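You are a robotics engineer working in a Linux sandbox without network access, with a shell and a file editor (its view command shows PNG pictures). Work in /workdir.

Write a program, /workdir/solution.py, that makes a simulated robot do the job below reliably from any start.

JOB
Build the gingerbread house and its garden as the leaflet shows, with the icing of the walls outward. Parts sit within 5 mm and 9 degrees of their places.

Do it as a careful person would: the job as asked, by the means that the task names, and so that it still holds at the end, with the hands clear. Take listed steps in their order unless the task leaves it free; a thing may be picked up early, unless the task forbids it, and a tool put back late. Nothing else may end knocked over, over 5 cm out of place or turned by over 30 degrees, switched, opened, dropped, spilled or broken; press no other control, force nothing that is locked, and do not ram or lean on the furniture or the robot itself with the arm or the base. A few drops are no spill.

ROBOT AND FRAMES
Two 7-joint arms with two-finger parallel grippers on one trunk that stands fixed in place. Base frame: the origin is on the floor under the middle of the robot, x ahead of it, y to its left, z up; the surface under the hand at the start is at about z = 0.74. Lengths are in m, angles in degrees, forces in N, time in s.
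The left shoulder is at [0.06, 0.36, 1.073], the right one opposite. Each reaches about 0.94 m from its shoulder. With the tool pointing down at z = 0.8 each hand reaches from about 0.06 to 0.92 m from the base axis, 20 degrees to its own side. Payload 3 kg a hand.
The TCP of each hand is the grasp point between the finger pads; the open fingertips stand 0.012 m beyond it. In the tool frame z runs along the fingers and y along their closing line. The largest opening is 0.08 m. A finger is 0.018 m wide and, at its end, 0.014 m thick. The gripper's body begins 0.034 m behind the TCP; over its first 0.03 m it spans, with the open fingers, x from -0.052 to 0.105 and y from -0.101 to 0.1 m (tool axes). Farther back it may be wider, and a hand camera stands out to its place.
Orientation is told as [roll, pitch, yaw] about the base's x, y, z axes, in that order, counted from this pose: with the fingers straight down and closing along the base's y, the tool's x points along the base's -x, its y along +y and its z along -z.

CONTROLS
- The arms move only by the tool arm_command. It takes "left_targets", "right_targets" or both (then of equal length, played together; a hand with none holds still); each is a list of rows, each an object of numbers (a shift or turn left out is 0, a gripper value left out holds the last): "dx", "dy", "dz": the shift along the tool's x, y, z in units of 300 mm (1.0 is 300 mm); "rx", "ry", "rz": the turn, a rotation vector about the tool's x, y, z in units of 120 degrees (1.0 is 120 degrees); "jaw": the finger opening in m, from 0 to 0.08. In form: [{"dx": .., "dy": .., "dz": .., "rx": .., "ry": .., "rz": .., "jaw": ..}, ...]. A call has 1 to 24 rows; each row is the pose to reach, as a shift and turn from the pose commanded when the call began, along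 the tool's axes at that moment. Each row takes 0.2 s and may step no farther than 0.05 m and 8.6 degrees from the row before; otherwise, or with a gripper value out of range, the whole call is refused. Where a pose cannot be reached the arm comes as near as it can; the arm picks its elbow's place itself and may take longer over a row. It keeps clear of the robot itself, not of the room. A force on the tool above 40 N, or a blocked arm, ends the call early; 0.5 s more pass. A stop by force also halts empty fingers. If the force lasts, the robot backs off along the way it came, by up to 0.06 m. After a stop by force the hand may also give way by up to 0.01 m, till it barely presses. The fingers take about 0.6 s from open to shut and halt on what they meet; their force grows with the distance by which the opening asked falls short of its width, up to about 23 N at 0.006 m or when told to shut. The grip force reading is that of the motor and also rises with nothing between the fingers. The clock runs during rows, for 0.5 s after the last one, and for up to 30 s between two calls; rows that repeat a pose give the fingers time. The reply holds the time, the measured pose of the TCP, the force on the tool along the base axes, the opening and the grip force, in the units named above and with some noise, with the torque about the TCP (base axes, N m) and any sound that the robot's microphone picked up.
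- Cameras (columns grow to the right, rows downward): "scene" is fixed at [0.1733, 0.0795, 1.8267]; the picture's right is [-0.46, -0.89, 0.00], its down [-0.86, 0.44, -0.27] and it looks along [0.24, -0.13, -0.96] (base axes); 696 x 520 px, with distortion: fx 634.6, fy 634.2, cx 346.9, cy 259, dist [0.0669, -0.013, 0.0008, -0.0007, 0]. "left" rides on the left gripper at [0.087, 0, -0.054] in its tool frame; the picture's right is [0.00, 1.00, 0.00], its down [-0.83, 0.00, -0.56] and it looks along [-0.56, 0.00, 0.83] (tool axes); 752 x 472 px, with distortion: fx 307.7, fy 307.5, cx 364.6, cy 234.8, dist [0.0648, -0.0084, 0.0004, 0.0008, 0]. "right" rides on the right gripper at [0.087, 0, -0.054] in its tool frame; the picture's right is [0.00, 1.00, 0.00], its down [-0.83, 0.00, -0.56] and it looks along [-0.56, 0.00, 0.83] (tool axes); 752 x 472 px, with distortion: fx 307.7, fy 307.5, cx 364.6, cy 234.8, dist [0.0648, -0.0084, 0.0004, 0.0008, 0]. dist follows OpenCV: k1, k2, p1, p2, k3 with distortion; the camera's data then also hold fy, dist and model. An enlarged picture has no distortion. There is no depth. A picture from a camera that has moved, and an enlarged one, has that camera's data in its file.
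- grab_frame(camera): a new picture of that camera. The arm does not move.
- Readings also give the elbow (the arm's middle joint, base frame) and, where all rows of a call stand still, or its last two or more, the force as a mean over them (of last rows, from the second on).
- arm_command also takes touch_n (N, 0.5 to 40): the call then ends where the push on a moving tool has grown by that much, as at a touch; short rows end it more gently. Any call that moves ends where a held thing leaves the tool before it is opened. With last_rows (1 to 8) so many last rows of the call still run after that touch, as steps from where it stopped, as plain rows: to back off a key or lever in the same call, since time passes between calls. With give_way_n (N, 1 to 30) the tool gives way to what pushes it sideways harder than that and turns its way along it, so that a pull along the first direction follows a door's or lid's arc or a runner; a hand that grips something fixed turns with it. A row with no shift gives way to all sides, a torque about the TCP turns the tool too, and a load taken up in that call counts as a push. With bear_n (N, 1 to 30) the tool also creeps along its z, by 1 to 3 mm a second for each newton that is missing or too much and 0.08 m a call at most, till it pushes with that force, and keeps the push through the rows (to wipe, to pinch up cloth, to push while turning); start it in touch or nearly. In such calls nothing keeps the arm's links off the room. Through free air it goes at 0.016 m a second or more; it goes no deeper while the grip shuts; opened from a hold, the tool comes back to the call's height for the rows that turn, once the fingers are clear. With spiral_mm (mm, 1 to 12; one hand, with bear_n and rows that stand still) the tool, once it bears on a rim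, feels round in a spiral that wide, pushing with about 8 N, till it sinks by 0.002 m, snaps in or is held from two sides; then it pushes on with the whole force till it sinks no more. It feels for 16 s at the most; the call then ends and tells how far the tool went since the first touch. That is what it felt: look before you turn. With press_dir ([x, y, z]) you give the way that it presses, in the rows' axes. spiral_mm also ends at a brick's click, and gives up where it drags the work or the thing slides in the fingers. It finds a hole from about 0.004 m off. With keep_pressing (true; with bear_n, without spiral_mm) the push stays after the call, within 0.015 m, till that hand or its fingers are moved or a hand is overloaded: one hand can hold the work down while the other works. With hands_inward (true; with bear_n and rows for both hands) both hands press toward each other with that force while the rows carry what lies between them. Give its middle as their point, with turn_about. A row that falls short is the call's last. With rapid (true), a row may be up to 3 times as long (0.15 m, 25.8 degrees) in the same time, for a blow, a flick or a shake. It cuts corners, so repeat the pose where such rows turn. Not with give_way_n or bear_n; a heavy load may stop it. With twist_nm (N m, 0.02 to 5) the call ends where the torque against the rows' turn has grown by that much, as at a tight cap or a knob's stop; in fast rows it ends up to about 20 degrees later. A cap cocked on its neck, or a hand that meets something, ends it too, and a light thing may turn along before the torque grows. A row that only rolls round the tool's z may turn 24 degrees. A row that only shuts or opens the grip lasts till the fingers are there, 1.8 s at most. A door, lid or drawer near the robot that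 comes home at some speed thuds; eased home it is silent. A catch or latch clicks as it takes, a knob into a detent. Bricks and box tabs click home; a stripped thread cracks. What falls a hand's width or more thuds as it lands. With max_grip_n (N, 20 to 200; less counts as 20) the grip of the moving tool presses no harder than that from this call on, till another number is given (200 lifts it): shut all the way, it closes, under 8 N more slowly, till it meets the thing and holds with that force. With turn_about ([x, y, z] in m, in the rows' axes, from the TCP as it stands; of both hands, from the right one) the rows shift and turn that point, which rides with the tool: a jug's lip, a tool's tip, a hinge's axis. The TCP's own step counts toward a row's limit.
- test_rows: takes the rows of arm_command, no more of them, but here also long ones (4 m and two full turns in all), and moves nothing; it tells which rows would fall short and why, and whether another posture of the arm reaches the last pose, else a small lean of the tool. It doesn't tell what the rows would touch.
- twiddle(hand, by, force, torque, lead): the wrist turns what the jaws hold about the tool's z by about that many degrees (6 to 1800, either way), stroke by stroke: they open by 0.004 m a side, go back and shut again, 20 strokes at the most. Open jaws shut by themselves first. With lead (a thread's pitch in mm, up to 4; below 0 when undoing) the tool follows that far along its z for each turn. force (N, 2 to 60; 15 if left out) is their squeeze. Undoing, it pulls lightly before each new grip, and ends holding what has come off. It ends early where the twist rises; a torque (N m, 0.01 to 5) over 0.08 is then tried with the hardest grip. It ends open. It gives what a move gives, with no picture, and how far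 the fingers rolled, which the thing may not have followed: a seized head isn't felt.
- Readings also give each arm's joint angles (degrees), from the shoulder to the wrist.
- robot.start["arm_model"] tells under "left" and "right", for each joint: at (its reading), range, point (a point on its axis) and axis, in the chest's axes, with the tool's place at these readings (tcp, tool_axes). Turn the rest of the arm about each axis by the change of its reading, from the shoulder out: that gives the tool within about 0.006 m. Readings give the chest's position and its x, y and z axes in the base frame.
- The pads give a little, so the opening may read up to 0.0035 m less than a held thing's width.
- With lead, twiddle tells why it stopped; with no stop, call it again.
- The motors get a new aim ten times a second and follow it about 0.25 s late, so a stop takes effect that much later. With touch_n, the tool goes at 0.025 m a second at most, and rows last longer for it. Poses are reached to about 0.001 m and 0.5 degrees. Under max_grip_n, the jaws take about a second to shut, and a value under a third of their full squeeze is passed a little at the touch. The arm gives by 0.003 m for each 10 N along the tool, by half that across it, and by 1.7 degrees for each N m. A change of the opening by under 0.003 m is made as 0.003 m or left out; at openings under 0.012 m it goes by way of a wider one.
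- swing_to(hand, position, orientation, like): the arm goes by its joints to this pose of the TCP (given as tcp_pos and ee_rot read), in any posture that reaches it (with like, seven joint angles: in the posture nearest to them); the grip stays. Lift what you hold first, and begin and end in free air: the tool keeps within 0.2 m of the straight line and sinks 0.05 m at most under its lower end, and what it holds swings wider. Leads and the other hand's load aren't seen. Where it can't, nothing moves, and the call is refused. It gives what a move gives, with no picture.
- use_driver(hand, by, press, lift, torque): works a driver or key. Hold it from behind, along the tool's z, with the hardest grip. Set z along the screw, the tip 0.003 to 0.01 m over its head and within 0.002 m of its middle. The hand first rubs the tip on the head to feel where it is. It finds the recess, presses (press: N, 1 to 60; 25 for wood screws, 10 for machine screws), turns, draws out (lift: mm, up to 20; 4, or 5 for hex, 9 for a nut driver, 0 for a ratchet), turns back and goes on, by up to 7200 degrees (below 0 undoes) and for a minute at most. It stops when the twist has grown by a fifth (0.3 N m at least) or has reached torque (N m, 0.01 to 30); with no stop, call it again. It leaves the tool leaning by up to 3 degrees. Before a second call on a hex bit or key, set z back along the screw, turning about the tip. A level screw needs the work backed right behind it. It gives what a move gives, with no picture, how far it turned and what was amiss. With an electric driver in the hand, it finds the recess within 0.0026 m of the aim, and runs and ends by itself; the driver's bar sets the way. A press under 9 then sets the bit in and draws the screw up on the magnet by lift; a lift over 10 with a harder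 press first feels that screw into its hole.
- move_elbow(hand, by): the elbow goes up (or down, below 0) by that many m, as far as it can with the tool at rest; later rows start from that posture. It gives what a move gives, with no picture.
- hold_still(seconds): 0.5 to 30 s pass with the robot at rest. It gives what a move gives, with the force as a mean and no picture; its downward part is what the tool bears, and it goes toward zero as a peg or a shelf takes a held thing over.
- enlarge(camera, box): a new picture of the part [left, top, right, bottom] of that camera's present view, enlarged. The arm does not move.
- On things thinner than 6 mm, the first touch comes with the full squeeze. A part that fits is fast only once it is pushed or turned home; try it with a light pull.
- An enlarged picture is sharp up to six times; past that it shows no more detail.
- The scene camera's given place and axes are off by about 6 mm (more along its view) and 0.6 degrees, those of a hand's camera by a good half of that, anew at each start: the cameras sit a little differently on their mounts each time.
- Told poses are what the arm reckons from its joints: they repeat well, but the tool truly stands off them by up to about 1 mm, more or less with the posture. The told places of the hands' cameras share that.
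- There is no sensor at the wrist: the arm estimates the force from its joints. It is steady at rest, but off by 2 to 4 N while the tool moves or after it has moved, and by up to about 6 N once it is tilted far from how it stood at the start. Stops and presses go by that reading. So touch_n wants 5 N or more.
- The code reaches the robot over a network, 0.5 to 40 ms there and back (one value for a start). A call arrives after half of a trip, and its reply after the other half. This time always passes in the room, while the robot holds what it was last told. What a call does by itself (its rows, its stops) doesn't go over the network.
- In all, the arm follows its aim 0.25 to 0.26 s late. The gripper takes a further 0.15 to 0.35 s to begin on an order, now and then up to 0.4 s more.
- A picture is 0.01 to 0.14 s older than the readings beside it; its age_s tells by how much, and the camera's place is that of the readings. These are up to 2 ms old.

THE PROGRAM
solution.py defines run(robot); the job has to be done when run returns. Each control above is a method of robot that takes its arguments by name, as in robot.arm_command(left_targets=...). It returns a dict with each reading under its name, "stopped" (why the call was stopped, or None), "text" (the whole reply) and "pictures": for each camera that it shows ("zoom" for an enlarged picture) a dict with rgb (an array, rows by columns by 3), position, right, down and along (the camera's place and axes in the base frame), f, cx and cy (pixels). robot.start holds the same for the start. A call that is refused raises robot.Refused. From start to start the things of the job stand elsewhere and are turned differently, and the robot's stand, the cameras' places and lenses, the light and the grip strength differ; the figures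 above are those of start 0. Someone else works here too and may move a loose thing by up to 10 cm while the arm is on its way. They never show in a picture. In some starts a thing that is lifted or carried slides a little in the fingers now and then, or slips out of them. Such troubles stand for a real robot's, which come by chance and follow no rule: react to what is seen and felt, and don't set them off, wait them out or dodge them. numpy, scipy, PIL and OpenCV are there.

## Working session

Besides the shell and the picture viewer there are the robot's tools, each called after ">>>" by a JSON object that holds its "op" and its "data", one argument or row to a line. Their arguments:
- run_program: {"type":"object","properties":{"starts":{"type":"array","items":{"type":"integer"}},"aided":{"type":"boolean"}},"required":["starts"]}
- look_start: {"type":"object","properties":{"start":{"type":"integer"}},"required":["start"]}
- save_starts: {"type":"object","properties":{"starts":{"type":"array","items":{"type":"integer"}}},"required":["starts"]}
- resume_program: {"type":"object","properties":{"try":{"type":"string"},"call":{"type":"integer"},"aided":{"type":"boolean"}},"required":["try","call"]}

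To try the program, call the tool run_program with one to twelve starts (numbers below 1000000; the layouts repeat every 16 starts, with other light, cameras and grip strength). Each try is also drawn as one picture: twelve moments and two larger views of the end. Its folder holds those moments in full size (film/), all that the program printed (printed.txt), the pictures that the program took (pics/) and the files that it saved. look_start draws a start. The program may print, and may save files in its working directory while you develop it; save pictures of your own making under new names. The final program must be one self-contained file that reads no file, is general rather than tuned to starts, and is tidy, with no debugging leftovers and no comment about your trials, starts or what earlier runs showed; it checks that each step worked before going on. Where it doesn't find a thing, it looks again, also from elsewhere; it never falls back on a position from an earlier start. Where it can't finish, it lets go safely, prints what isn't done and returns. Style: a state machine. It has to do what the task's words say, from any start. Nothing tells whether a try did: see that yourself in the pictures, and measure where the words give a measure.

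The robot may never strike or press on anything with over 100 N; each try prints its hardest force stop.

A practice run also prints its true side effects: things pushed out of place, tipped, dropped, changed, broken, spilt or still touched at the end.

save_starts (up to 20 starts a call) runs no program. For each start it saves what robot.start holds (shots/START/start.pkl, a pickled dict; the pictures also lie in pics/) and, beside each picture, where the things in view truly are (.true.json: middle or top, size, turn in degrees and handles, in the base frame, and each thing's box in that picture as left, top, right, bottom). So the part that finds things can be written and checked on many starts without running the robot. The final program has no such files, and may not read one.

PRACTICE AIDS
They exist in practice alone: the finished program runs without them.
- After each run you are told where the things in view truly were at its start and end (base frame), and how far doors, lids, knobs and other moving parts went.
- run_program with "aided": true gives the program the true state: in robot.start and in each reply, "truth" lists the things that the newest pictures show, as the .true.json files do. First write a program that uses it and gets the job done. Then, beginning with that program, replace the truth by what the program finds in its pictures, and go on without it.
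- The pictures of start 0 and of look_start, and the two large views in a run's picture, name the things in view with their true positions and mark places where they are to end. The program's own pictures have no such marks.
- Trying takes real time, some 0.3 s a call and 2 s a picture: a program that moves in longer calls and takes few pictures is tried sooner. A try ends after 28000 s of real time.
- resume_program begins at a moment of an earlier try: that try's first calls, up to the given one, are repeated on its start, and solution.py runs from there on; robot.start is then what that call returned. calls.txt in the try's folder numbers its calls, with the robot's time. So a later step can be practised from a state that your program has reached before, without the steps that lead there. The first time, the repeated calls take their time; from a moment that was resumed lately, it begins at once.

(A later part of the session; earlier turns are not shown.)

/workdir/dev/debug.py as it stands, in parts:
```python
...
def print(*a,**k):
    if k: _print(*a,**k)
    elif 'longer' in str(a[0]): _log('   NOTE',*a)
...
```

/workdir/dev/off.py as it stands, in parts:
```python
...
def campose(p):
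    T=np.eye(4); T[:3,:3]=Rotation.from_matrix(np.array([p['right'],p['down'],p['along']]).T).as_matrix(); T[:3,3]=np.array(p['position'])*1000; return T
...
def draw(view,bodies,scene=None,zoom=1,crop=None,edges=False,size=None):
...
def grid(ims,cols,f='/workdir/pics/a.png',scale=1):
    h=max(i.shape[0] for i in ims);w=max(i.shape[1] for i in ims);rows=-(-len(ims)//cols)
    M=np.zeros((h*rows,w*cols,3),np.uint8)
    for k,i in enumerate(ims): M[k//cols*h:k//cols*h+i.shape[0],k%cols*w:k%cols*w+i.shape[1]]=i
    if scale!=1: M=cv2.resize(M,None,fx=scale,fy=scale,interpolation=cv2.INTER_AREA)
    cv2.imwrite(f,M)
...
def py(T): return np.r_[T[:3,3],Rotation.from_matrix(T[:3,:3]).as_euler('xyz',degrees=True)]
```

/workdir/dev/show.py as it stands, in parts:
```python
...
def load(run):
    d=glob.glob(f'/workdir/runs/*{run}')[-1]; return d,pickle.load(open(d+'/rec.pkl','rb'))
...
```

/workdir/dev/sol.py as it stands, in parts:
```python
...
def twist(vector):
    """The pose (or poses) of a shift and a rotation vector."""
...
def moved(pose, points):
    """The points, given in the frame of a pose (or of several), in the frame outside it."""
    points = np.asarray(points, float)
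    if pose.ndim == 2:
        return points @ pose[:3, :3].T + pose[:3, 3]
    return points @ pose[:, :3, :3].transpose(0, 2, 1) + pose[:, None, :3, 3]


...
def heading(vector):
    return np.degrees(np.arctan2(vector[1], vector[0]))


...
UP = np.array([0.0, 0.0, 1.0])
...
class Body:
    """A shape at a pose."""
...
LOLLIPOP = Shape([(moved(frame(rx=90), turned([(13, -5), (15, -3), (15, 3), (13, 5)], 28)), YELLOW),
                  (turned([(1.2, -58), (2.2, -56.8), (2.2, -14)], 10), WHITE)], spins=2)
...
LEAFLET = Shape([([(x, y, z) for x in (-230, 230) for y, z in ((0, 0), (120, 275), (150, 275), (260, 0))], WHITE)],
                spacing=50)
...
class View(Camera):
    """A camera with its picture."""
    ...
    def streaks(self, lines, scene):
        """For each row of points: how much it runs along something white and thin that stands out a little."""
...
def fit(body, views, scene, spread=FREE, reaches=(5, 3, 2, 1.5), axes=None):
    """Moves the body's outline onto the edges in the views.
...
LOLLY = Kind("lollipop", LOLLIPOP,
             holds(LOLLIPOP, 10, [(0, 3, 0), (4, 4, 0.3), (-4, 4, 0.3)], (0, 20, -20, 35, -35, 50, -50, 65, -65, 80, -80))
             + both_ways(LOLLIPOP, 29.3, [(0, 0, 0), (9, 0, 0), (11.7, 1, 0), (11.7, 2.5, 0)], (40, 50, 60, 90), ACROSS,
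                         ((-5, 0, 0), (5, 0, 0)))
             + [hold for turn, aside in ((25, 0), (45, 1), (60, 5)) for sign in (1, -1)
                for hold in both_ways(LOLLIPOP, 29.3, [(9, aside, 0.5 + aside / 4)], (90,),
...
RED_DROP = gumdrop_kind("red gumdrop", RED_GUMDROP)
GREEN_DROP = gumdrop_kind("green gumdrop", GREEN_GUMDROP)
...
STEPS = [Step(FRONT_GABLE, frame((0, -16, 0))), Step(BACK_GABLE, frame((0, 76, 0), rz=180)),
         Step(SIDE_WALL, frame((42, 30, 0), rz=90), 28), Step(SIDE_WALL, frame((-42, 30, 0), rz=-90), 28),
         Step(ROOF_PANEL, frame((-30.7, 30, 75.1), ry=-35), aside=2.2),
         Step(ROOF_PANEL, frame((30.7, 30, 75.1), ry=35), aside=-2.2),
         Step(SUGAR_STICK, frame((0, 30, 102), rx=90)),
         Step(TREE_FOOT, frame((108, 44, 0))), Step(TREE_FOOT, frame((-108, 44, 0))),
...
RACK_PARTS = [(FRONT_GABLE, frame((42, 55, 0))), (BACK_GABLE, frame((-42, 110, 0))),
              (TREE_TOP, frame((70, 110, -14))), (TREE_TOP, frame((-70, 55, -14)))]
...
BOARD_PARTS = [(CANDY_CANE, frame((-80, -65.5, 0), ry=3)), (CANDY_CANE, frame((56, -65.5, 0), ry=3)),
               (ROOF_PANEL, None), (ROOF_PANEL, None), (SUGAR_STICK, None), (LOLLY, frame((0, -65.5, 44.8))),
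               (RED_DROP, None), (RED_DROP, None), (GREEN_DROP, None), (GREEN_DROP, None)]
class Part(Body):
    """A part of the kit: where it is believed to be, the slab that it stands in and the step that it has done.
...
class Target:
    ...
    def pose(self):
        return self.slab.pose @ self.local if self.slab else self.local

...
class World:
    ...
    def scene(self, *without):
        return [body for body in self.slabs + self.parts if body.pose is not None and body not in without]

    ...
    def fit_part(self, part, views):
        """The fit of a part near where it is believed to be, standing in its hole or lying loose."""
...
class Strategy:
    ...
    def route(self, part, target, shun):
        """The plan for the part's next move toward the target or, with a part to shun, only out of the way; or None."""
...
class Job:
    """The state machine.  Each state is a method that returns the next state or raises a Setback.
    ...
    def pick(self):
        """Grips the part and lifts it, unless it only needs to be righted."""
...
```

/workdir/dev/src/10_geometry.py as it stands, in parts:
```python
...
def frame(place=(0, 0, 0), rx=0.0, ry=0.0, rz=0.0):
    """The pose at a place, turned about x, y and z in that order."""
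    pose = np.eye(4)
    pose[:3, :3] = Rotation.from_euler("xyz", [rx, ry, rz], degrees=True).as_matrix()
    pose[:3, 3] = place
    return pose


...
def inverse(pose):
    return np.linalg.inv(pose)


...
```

View /workdir/pics/a.png

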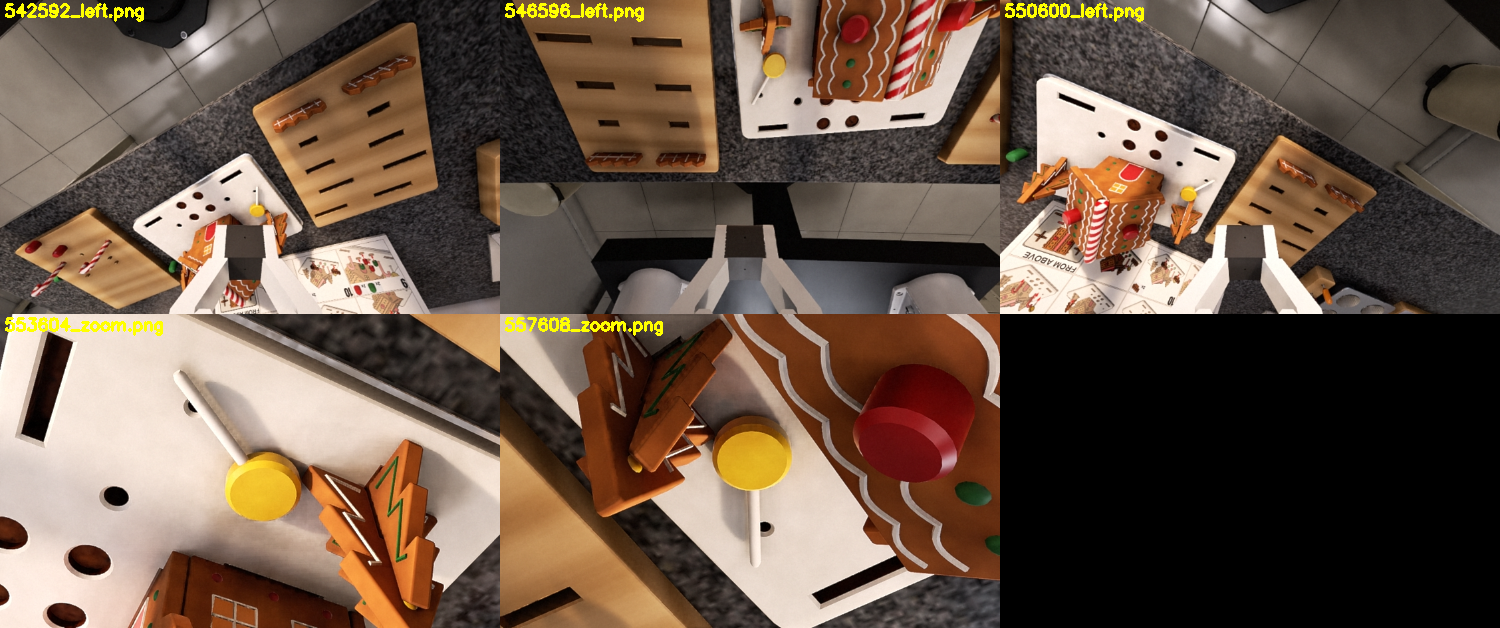

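```bash
cd /workdir/dev; cat > t90.py <<'EOF'
from off import *
import json,resource,sol,cProfile,pstats
st=pickle.load(open('/workdir/shots/12/start.pkl','rb'))
class R: start=st
def mem(): return round(resource.getrusage(0).ru_maxrss/1e3)
print('import',mem())
def make():
    j=Job(R()); w=j.world; j.surveyed=True
    w.base.pose=frame((615,-10,760),rz=-85); w.rack.pose=frame((577,279,758),rz=-91); w.board.pose=frame((594.5,-316,758),rz=-90)
    w.leaflets=[Body(LEAFLET,frame((760,0,740),rz=-90))]
    for s in STEPS[:11]:
        p=Part(s.kind,w.base,w.base.pose@s.goal); p.step=s; w.parts.append(p)
    for k,h in RACK_PARTS[-2:]: w.parts.append(Part(k,w.rack,w.rack.pose@h))
    for k,h in BOARD_PARTS[:2]: w.parts.append(Part(k,w.board,w.board.pose@h))
    for k,xy in ((RED_DROP,(500,-330,758)),(RED_DROP,(500,-400,758)),(GREEN_DROP,(700,-160,740)),(GREEN_DROP,(570,-480,740))): w.parts.append(Part(k,None,frame(xy)))
    lol=Part(LOLLY,None,w.base.pose@frame((-100,-2,0),rz=-25)@LOLLY.rests[0]@frame(ry=180)); w.parts.append(lol)
    vs=[]
    for n in (604,608):
        p=json.load(open(f'/workdir/runs/053_start140/pics/{n}_zoom.json')); p['rgb']=cv2.imread(f'/workdir/runs/053_start140/pics/{n}_zoom.png')[...,::-1]
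        v=View(p,campose(p),[],1); f=fit(w.base,[v],w.scene(w.base),(5,5,3,.1,.1,1),(8,5,3,2)); v.pose=w.base.pose@inverse(f.pose)@v.pose; vs.append(v)
    f=w.fit_part(lol,vs); lol.pose=f.pose; P=inverse(w.base.pose)@f.pose; print(f.quality,P[:3,3],P[:3,2])
    j.step,j.part,j.needed=STEPS[11],lol,lol
    return j
if __name__=='__main__':
    j=make(); print('made',mem()); t=time.process_time()
    pr=cProfile.Profile(); s=pr.runcall(j.plan); print(s,round(time.process_time()-t),'s',mem(),'MB', j.route and (j.route.cost,j.route.pick.cost,j.route.relay is not None,j.route.target.step is not None))
    pstats.Stats(pr).sort_stats('cumtime').print_stats(16)
EOF
timeout 550 python t90.py 2>&1 | cut -c1-150 | grep -v "^$"
```

```text
import 104
0.7426024203684439 [-97.4   -1.99   6.3 ] [0.97 0.24 0.09]
made 162
State.DRAG 20 s 332 MB None
         4124139 function calls (4111600 primitive calls) in 20.362 seconds
   Ordered by: cumulative time
   List reduced from 312 to 16 due to restriction <16>
   ncalls  tottime  percall  cumtime  percall filename:lineno(function)
        1    0.001    0.001   20.365   20.365 /workdir/dev/sol.py:2258(plan)
        1    0.001    0.001   17.157   17.157 /workdir/dev/sol.py:2028(obstacle)
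        1    0.012    0.012   10.469   10.469 /workdir/dev/sol.py:2080(drag)
       46    0.272    0.006    9.344    0.203 /workdir/dev/sol.py:1239(__init__)
       33    0.001    0.000    8.810    0.267 /workdir/dev/sol.py:1596(relief)
       26    0.001    0.000    6.996    0.269 /workdir/dev/sol.py:2021(within_reach)
     2831    2.106    0.001    6.737    0.002 /workdir/dev/sol.py:342(crossing)
     1166    0.247    0.000    5.773    0.005 /workdir/dev/sol.py:1272(hand_clearance)
   102036    4.999    0.000    4.999    0.000 {method 'reduce' of 'numpy.ufunc' objects}
     4503    2.115    0.000    4.510    0.001 /workdir/dev/sol.py:1265(clearance)
     7823    1.835    0.000    3.277    0.000 /workdir/dev/sol.py:1258(cells)
       13    0.021    0.002    2.924    0.225 /workdir/dev/sol.py:2087(starts)
        1    0.000    0.000    2.897    2.897 /workdir/dev/sol.py:1929(route)
    27262    0.021    0.000    2.642    0.000 {method 'min' of 'numpy.ndarray' objects}
       13    0.508    0.039    2.630    0.202 /workdir/dev/sol.py:1341(contacts)
```

```bash
cd /workdir; cat > solution.py <<'EOF'
import os, time
def run(robot):
    t = time.monotonic()
    while time.monotonic() - t < 400:
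        pass
    robot.hold_still(seconds=0.5)
    print("still alive after 400 s without a call", flush=True)
    os.kill(os.getpid(), 9)
EOF
```

```text
(no output)
```

>>> {"op": "resume_program", "data": {
  "try": "047_start118",
  "call": 822
}}

```text
start 118: the program did not end by itself; ended at 1424 s after 1 calls; force stops 0; side effects: none; picture: runs/054_start118/film.png
truly, at the start (base frame, m): iced house base middle [0.584, -0.016, 0.75], turned -91.0 degrees; back gable middle [0.654, 0.319, 0.798], turned -88.0 degrees; front gable middle [0.602, 0.233, 0.798], turned -88.0 degrees; side wall middle [0.544, 0.326, 0.781], turned -88.0 degrees; side wall middle [0.548, 0.22, 0.781], turned -88.0 degrees; lower tree half middle [0.489, 0.324, 0.783], turned -88.0 degrees; gingerbread fence middle [0.434, 0.322, 0.767], turned -88.0 degrees; lower tree half middle [0.493, 0.218, 0.783], turned -88.0 degrees; gingerbread fence middle [0.438, 0.216, 0.767], turned -88.0 degrees; upper tree half middle [0.658, 0.207, 0.782], turned -88.0 degrees; roof panel middle [0.615, -0.272, 0.769], turned -89.0 degrees; candy cane middle [0.477, -0.259, 0.782], turned -89.0 degrees; upper tree half middle [0.599, 0.345, 0.782], turned -88.0 degrees; roof panel middle [0.663, -0.387, 0.769], turned 150.0 degrees; candy cane middle [0.479, -0.395, 0.782], turned -89.0 degrees; sugar stick middle [0.526, -0.325, 0.765], turned -89.0 degrees
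truly, at the end (base frame, m): iced house base middle [0.584, -0.016, 0.75], turned -91.0 degrees; back gable middle [0.66, -0.017, 0.8], turned 89.0 degrees; front gable middle [0.568, -0.016, 0.8], turned -91.0 degrees; side wall middle [0.613, -0.059, 0.783], turned -1.0 degrees; lower tree half middle [0.63, 0.091, 0.785], turned 89.0 degrees; gingerbread fence middle [0.496, 0.083, 0.769], turned -91.0 degrees; lower tree half middle [0.626, -0.125, 0.785], turned -91.0 degrees; gingerbread fence middle [0.492, -0.113, 0.769], turned -91.0 degrees; upper tree half middle [0.626, -0.125, 0.798], turned 179.0 degrees; roof panel middle [0.615, 0.02, 0.844], turned -91.0 degrees; candy cane middle [0.531, -0.091, 0.784], turned -91.0 degrees; upper tree half middle [0.629, 0.09, 0.798], turned -1.0 degrees; roof panel middle [0.613, -0.053, 0.844], turned -91.0 degrees; candy cane middle [0.534, 0.06, 0.784], turned 89.0 degrees; sugar stick middle [0.614, -0.016, 0.861], turned -1.0 degrees; red gumdrop middle [0.495, -0.035, 0.764], turned 74.0 degrees
still alive after 400 s without a call
```

```bash
cd /workdir/dev; grep -h END ../runs/047_*/log.txt | tr '\n' ' '; cat > t91.py <<'EOF'
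import t90
from off import *
import sol
_sw=sol.swivelled; S=[]
def sw(pose,views,scene):
    poses = pose @ twist(np.outer(range(0, 360, 2), (0, 0, 0, 0, 1, 0)))
    sc=[view.streaks(moved(poses, np.outer(range(-18, -56, -2), UP)), scene) for view in views]
    r=_sw(pose,views,scene); S.append((views,scene,r)); B=inverse(frame(rz=-85))
    hd=np.array([heading((B@p)[:3,2]) for p in poses]); o=np.argsort(hd)[::6]
    print('pose',py(pose),'->',round(heading((B@r)[:3,2]))); print(hd[o].round().astype(int)); [print((100*s[o]).round().astype(int)) for s in sc]; return r
sol.swivelled=sw
j=t90.make(); vs,sc,r=S[-1]
grid([draw(v,[Body(LOLLIPOP,r)]+sc,[Body(LOLLIPOP,r)]+sc) for v in vs],2)
EOF
python t91.py
```

```text
END calls 802 cpu 257 END calls 973 cpu 347 END calls 822 cpu 245 END calls 772 cpu 236 END calls 894 cpu 332 END calls 1069 cpu 380 END calls 930 cpu 339 END calls 1069 cpu 307 END calls 1183 cpu 431 END calls 947 cpu 319 END calls 908 cpu 299 END calls 1142 cpu 327 import 104
pose [604.21  86.97 765.    90.     0.     0.  ] -> 57
[-179 -167 -155 -143 -131 -119 -107  -95  -83  -71  -59  -47  -35  -23  -11    1   13   25   37   49   61   73   85   97  109  121  133  145  157  169]
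[26 27 29 28 42 64 33 14 11  9 32 34 35 37 39 34 36 31 35 57 93 40 38 39 34 32 31 32 30 23]
[ 7 12 15 19 32 31 21 18 21  5  5  9 10 18 21 39 47 43 41 68 90 47 39 40 37 26 16 11  8  7]
pose [604.53  86.85 766.3   74.16 -13.93  55.88] -> 14
[-179 -168 -156 -145 -133 -121 -108  -96  -83  -70  -57  -45  -33  -22  -10    1   12   24   35   47   59   72   84   97  110  123  135  147  158  170]
[28 27 28 28 32 35 56 27  9 20 46 42 34 39 38 36 36 34 18 18 16 15  8  5  6  8 12 17 28 21]
[ 7 11 15 19 34 40 30 26 25 14  8 10 21 13 46 39 49 44 26 16 18  7  6  4  4  7 13  6  7  6]
0.7426024203684439 [-97.4   -1.99   6.3 ] [0.97 0.24 0.09]
```

```bash
cd /workdir; cat dev/src/60_plan.py
```

```text
# ------------------------------------------------------------------------------------- planning

# The room left between the part and each open finger, how far the tool stands off the part's middle, and the cost.
# A loose part in a tight place may be gripped off its middle: the fingers nudge it there.
GAPS = ((7, 0, 0), (4, 0, 0.4), (2.5, 0, 1.2))
WIDE_GAPS = ((14, 0, 0), (9, 0, 1.5))
NUDGES = ((4, 2.8, 1.8), (4, -2.8, 1.8), (3, 4, 3.5), (3, -4, 3.5))

Stance = namedtuple("Stance", "cost tool way gap drop joints", defaults=(0, 0, None))
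Plan = namedtuple("Plan", "cost arm hold pick target relay", defaults=(None,))
Drag = namedtuple("Drag", "arm stance push shift")
Relay = namedtuple("Relay", "tool joints onward")


class Relief:
    """The height of the scene over each square millimetre.  A hand clear of it is also clear on its way up.

    That way is given as the shift for each millimetre of height; it may lean, to lead out from under the eaves.
    """

    CORNER, SIZE = np.array([100, -850]), (1700, 950)
    MARGINS = (0.6, 1, 2, 3, 5, 8, 24)
    FINGERS = np.vstack([moved(body.pose, FINGER.skin) for body in hand_bodies(np.eye(4), 0)[1:]])
    SIDES = np.repeat([0.5, -0.5], len(FINGER.skin))

    def __init__(self, bodies, table, way=UP):
        self.table, self.way, self.known = table, way, {}
        height = np.full(self.SIZE, table, np.float32)
        for body in bodies:
            for corners, planes in zip(body.shape.pieces, body.shape.planes):
                cells = self.cells(moved(body.pose, corners))
                (x0, y0), (x1, y1) = cells.min(0), cells.max(0) + 1
                x, y = np.meshgrid(np.arange(x0, x1) + self.CORNER[0], np.arange(y0, y1) + self.CORNER[1])
                starts = moved(inverse(body.pose), np.stack([x, y, 0 * x + table], -1))
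                enter, leave = crossing(planes, starts, way @ body.pose[:3, :3])
                height[y0:y1, x0:x1] = np.maximum(height[y0:y1, x0:x1], np.where(enter < leave, table + leave, 0))
        self.levels, grown = [], 0
        for margin in self.MARGINS:
            for _ in range(grown, int(margin)):
                grown += 1
                brush = cv2.getStructuringElement(cv2.MORPH_CROSS if grown % 2 else cv2.MORPH_RECT, (3, 3))
                height = cv2.dilate(height, brush)
            self.levels.append(height.ravel())

    def cells(self, points):
        feet = points[..., :2] - (points[..., 2:] - self.table) * self.way[:2] if self.way[:2].any() else points[..., :2]
        return np.clip(feet - self.CORNER + 0.5, 0, np.subtract(self.SIZE[::-1], 1)).astype(int)

    def height(self, points):
        return self.levels[0][self.cells(points) @ (1, self.SIZE[1])]

    def clearance(self, points, most=8):
        """For each set of points, the margin by which it stands clear; below zero where it does not."""
        cells = self.cells(points)
        cells = cells[..., 1] * self.SIZE[1] + cells[..., 0]
        return np.max([np.minimum((points[..., 2] - level[cells]).min(-1), margin)
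                       for margin, level in zip(self.MARGINS, self.levels) if margin <= most], 0)

    def hand_clearance(self, tools, openings):
        """The same for a hand at each of some poses; its body needs more room than its fingers."""
        spans = np.reshape(openings, (-1, 1, 1)) * tools[:, None, :3, 1]
        room = np.minimum(self.clearance(moved(tools, self.FINGERS[::6]) + spans * self.SIDES[::6, None], 0.6),
                          self.clearance(moved(tools, PALM.corners), 0.6))
        free = np.flatnonzero(room > 0)
        for some in np.split(free, range(100, free.size, 100)) if free.size else ():
            room[some] = np.minimum(self.clearance(moved(tools[some], self.FINGERS) + spans[some] * self.SIDES[:, None]),
                                    self.clearance(moved(tools[some], PALM.skin)) * 1.25 - 2)
        return room

    def stances(self, tools, widths, drops, gaps, turn=None):
        """The best way to stand at each of these poses with the fingers open, after its number; the cheapest first."""
        widths, least, best = np.broadcast_to(widths, len(tools)), np.zeros(len(tools)), {}
        index = np.flatnonzero((tools[:, 2, 2] < -0.35) & (np.abs(tools[:, 2, 1]) < 0.62))
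        least[index[self.clearance(moved(raised(tools[index], drops[-1][0]), PALM.skin[::9]), 0.6) > 0]] = np.inf
        for (drop, drop_cost), (gap, aside, gap_cost) in itertools.product(drops, gaps):
            index = np.flatnonzero(least > drop_cost + gap_cost)
            if not index.size:
                continue
            poses, openings = tools[index] @ frame((0, aside, 0)), widths[index] + 2 * gap
            room = self.hand_clearance(raised(poses, drop), openings)
            askew = (np.abs(poses[:, :3, 1] @ self.way) > 0.08) & (room > 0)
            if askew.any():
                room[askew] = np.minimum(room[askew], self.hand_clearance(
                    backed_off(raised(poses[askew], drop), self.way), openings[askew]))
            if turn is not None:
                room = np.minimum(room, self.hand_clearance(turn @ poses, widths[index]))
            for k, pose, cost in zip(index, poses, tightness(room) + drop_cost + gap_cost):
                if cost < least[k]:
                    slant = (angle(pose[:3, 2], -UP) / 50) ** 2 + norm(self.way - UP)
                    least[k], best[k] = cost, Stance(cost + slant, pose, self.way, gap, drop)
        return sorted(best.items(), key=lambda entry: entry[1].cost)

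    def pickings(self, part, grips, gaps=None):
        """Those of the holds by which the part can be taken where it is, each with its stances."""
        poses, found = levelled(part.kind, part.pose) @ part.kind.spins, {}
        tools = (poses @ np.reshape([hold.tool for hold in grips], (-1, 1, 4, 4))).reshape(-1, 4, 4)
        widths = np.repeat([hold.width for hold in grips], len(poses))
        for k, stance in self.stances(tools, widths, ((0, 0),), gaps or (GAPS if part.slab else GAPS + NUDGES)):
            found.setdefault(k // len(poses), []).append(stance)
        return [(grips[k], stances) for k, stances in found.items()]

    def placings(self, kind, grip, width, target):
        """The stances for setting down a part that is held with the tool at grip in its frame."""
        key = grip.tobytes(), target
            tools, turn = levelled(kind, target.pose) @ kind.spins @ grip, target.entry if target.turn else None
            self.known[key] = [stance for _, stance in self.stances(tools, width, target.drops, GAPS, turn)]

    def crowding(self, points, floor):
        """How closely things stand round the points; the farther off they are, the taller they have to be to count."""
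        ring = turned([(radius, 0) for radius in (12, 25, 45, 70, 100)], 16)
        crowded = ramp(self.height(points[:, None] + ring) - floor - np.minimum(norm(ring) / 2, 32), -6, 6)
        return np.sqrt(crowded.mean(0)).mean()


def tightness(room):
    """The cost of passing things at this distance."""
    return np.where(room >= 0.9, 6 / np.maximum(room, 0.9) - 0.75, np.inf)


def backed_off(tool, way):
    """The tool drawn back from a grip, as nearly along the way up as the open fingers allow."""
    closing = tool[..., :3, 1]
    return shifted(tool, 18 * unit(way - closing * (closing @ way)[..., None]))


def contacts(part, push):
    """Poses of the tool, drawn at random, from which the shut fingers would meet the part on a short move along push.

    Each comes with a cost, which grows as the contact lies off the part's middle or depends on the aim.
    """
    random, middle = np.random.default_rng(0), part.marks.mean(0)
    yaws, tilts, rolls = random.uniform((0, 0, 0), (360, 60, 360), (3000, 3)).T
    turns = Rotation.from_euler("ZYZ", np.c_[yaws, tilts, rolls], degrees=True).as_rotvec(degrees=True)
    tools = twist(np.c_[random.choice(part.marks, len(turns)), turns]) @ DOWN @ frame((0, 0, -12))
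    tips = Relief.FINGERS[Relief.FINGERS[:, 2] > -8]
    tools = shifted(tools, np.outer(np.abs(tools[:, 2, :2]) @ (9, 14.5), UP))
    downward = twist(np.r_[middle, 90 * np.cross(UP, push)]) @ frame(-middle)
    own, fingers = Relief([Body(part.shape, downward @ part.pose)], 0), moved(downward @ tools, tips)
    gaps = np.array([fingers[..., 2] - own.height(fingers + miss) for miss in [0 * UP, *turned([(2.5, 0)], 4)]])
    touching = gaps[0] < gaps[0].min(1, keepdims=True) + 1.5
    levers = norm((np.einsum("tp,tpk->tk", touching, fingers) / touching.sum(1)[:, None] - middle)[:, :2])
    costs = levers / (12 if push[2] else 6) + 1.5 * np.ptp(gaps.min(2), axis=0) + (tilts / 45) ** 2
    good = (costs < 8) & (gaps[0].min(1) < 100)
    return shifted(tools, np.outer(gaps[0].min(1) - 5, push))[good], costs[good]


class Planner:
    """Chooses postures, grips, ways and viewpoints for an arm among the things of a scene."""

    BALL = unit(np.vstack([turned([(1, 0), (0.8, -0.6), (0.4, -0.9)], 8), -UP]))
    HAND = np.array([(0, -65, -70), (0, 0, -70), (0, 65, -70), (85, 0, -65), (0, 0, 0), (0, 0, 55.0)])
    LIFTS = (0, 35, 70, 110, 160, 220, 290)
    WAYPOINTS = ((430, 330, 1130, 0), (350, 540, 1120, 20), (480, 150, 1120, -45),
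                 (480, 300, 1080, 80), (420, 300, 1100, -100))

    def __init__(self, arm, relief):
        self.arm, self.chain, self.relief, self.known = arm, arm.chain, relief, {}
        self.others = None

    def hand_points(self):
        """Points on the hand and on what it holds, in the tool's frame."""
        load = [Body(self.arm.load.kind.shape, self.arm.held)] if self.arm.load else []
        bodies = hand_bodies(np.eye(4), self.arm.opening) + load
        return np.vstack([moved(body.pose, body.shape.skin[::2]) for body in bodies])

    def outline(self, chain, joints):
        """The balls of an arm and of its hand."""
        centres, radii = chain.spheres(joints)
        return (np.concatenate([centres, moved(chain.forward(joints)[0], self.HAND)], 1),
                np.r_[radii, 55, 55, 55, 35, 55, 55])

    def slack(self, joints, of_other=False):
        """By how much the arm in each posture keeps farther than it must off the scene, the trunk and the other arm."""
        centres, radii = self.outline(self.chain, joints)
        points = (centres[:, :, None] + radii[:, None, None] * self.BALL)[:, :-len(self.HAND)].reshape(len(joints), -1, 3)
        slacks = [self.relief.clearance(points) - 8, (norm(centres[..., :2]) - radii - 130).min(1),
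                  (centres[:, 4:, 0] - radii[4:] - 110).min(1)]
        if of_other:
            other = self.arm.other
            others, sizes = self.outline(other.chain, other.joints[None] if self.others is None else self.others)
            slacks.append((norm(centres[:, None, :, None] - others[:, None]) - radii[:, None] - sizes - 25).min((1, 2, 3)))
        return np.minimum(np.array(slacks).T, 0)

    def is_free(self, joints):
        return joints is not None and not self.slack(joints[None]).any()

    def posture(self, tool, lift=0.0, of_other=False):
        """The cost and the joint angles of the best posture for the pose from which the tool can also rise, or None."""
        joints, reached = self.chain.solve(tool, np.vstack([self.chain.SEEDS, self.arm.joints]), True)
        joints = joints[reached & ~self.slack(joints, of_other).any(1)]
        costs = self.chain.strain(joints) + norm(joints - self.arm.joints) / 400
        for k in np.argsort(costs)[:4]:
            above = self.chain.follow(joints[k], raised(tool, lift)) if lift else joints[k]
            if above is not None:
                return costs[k] + max(self.chain.strain(above) - self.chain.strain(joints[k]), 0), joints[k]
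        return None

    def best_stance(self, stances, bound=np.inf):
        """The stance that is cheapest with its posture and the mishaps near it counted, or None."""
        best = None
        for stance in stances:
            if stance.cost >= bound:
                break
            tool = raised(stance.tool, stance.drop)
            key = tuple(np.round(np.r_[tool[:3, :3].ravel() * 12, tool[:3, 3] / 60]))
                self.known[key] = self.posture(tool, 130)
            if self.known[key]:
                mishaps = sum(norm(offset(tool, other) / (30, 30, 30, 25, 25, 25)) < 1 for other in self.arm.mishaps)
                cost = stance.cost + 0.5 * self.known[key][0] + mishaps * (1.5 + mishaps)
                joints = self.chain.follow(self.known[key][1], tool) if cost < bound else None
                higher = (self.chain.follow(joints, raised(tool, lift)) for lift in (45, 90, 130))
                if self.is_free(joints) and all(map(self.is_free, higher)):
                    bound, best = cost, stance._replace(cost=cost, joints=joints)
        return best

    def plan(self, kind, pickings, target, bound=np.inf):
        """The cheapest way to bring a part to the target with one of the holds by which it can be taken, or None."""
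        options, best = [], None
        for hold, pick in pickings:
            if hold.cost + pick[0].cost < bound and (place := self.relief.placings(kind, hold.tool, hold.width, target)):
                options.append((hold.cost + pick[0].cost + place[0].cost, hold, pick, place))
        for least, hold, pick, place in sorted(options, key=lambda option: option[0]):
            if least >= bound:
                break
            pick = self.best_stance(pick, bound - hold.cost - place[0].cost)
            place = pick and self.best_stance(place, bound - hold.cost - pick.cost)
            if place:
                bound = hold.cost + pick.cost + place.cost
                best = Plan(bound, self.arm, hold, pick, target)
        return best

    def way(self, origin, goal):
        """From one posture to another: how far to rise first, and the postures before and after the swing; or None."""
        points = self.hand_points()

        def ends(joints):
            tool = self.chain.forward(joints[None])[0][0]
            for lift in self.LIFTS:
                joints = self.chain.follow(joints, raised(tool, lift)) if lift else joints
                if joints is None:
                    return
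                if self.relief.clearance(moved(raised(tool, lift), points), 24) >= 18:
                    yield lift, joints

        least = np.minimum(1.2 * self.slack(origin[None], True), (0, -20, -20, 0))
        for (rise, start), (_, end) in sorted(itertools.product(ends(origin), ends(goal)), key=lambda p: p[0][0] + p[1][0]):
            path = np.linspace(start, end, 5 + int(np.abs(end - start).max() / 2.5))
            if ((self.relief.clearance(moved(self.chain.forward(path)[0], points), 24) >= 15).all()
                    and (self.slack(path, True) >= least).all()):
                return rise, start, end
        return None

    def routes(self, goal):
        """The chains of ways that lead to a posture: the direct one, and those by way of a high pose."""
        if direct := self.way(self.arm.joints, goal):
            yield [direct]
        for x, y, z, yaw in self.WAYPOINTS:
            if via := self.posture(frame((x, y * self.arm.side, z), rz=yaw * self.arm.side) @ DOWN, of_other=True):
                if (second := self.way(via[1], goal)) and (first := self.way(self.arm.joints, via[1])):
                    yield [first, second]

    def legs(self, start, end):
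        """The postures at which to break a swing so that the tool keeps near straight lines."""
        places = self.chain.forward(np.linspace(start, end, 9))[0][:, :3, 3]
        bow = norm(places - np.linspace(places[0], places[-1], 9)).max()
        if bow < 110 and places[:, 2].min() > places[[0, -1], 2].min() - 25 and np.abs(end - start).max() < 130:
            return [end]
        return self.legs(start, (start + end) / 2) + self.legs((start + end) / 2, end)

    def travel(self, goal, route):
        """Brings the tool to the goal: up, across by swings of the joints, and down.  Returns whether it could."""
        for rise, start, end in route:
            if rise and not self.arm.reach(raised(self.arm.tool, rise)):
                return False
            if not all(self.arm.swing(posture) for posture in self.legs(start, end)):
                return False
        return norm(offset(self.arm.tool, goal)) <= 6 or self.arm.reach(goal, 5, touch=12)

    def go(self, tool, insist=True):
        """Travels to a pose in the best posture for it.  Returns whether there was a way.

        If it insists, it also tries from higher up, and then from farther off the trunk.
        """
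        posture = self.posture(tool, of_other=True)
        for rise, ahead in ((0, 0), (60, 0), (120, 90))[:3 if insist else 1] if posture else ():
            if rise and self.arm.tool[2, 3] < tool[2, 3] + 200:
                self.arm.glide(raised(self.arm.tool, rise), 10)
            if ahead and self.arm.tool[0, 3] < 430:
                self.arm.glide(shifted(self.arm.tool, (ahead, 0, 0)), 5, touch=10)
            if self.visit([(tool, posture[1])]):
                return True
        return False

    def visit(self, stops):
        """Travels to the first of some poses with postures to which there is a way.  Returns whether there was one."""
        return any(self.travel(tool, route) for tool, joints in stops[:5] for route in self.routes(joints))

    def aimed(self, point, distance, yaw, slant):
        """The tool's pose at which its camera looks at the point, from a slant off the vertical."""
        tool = frame(ry=angle(self.arm.mount[:3, 2], UP) - slant, rz=yaw) @ DOWN
        camera = tool @ self.arm.mount
        return shifted(tool, point - distance * camera[:3, 2] - camera[:3, 3])

    def viewpoints(self, point, distances, slants, worth, yaws=range(0, 360, 30)):
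        """Reachable poses for a look at the point, with their postures, the best first by what each camera is worth."""
        tools = np.array([self.aimed(point, *choice) for choice in itertools.product(distances, yaws, slants)])
        tools = tools[self.relief.clearance(moved(tools, self.hand_points()), 24) >= 20]
        costs = [norm(tool[:3, 3] - point) / 250 - worth(self.arm.camera(tool)) for tool in tools]
        found = []
        for k in np.argsort(costs):
            if len(found) > 2 and costs[k] > found[0][0]:
                break
            if posture := self.posture(tools[k], of_other=True):
                found = sorted(found + [(costs[k] + 0.25 * posture[0], tools[k], posture[1])], key=lambda entry: entry[0])
        return [entry[1:] for entry in found]


def levelled(kind, pose):
    """The pose; of a round part, the one of its equal poses in which its y axis lies level."""
    if len(kind.spins) <= 2 or abs(pose[2, 2]) > 0.99:
        return pose
    return pose @ frame(rz=heading(pose[2, :2]))


class Target:
    """Where to set a part down: its pose, the slab that takes it, how deep it goes in and how high it may be let go.

    A target with a step is the part's place in the house.
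    """

    def __init__(self, pose, slab=None, depth=0, drops=((0.8, 0), (2, 1), (4, 2)), step=None):
        self.slab, self.depth, self.drops, self.step = slab, depth, drops, step
        self.local = inverse(slab.pose) @ pose if slab else pose
        self.turn = step.entry_turn if step else 0

    @property
    def pose(self):
        return self.slab.pose @ self.local if self.slab else self.local

    @property
    def mouth(self):
        """The point over the target at the height of its slab's top."""
        return np.r_[self.pose[:2, 3], self.slab.pose[2, 3]]

    @property
    def entry(self):
        """The motion that lifts the part from its place to where it is turned straight on its way down."""
        middle = frame(self.pose[:3, 3])
        return raised(middle @ frame(rz=self.turn), self.depth + 12) @ inverse(middle)
```

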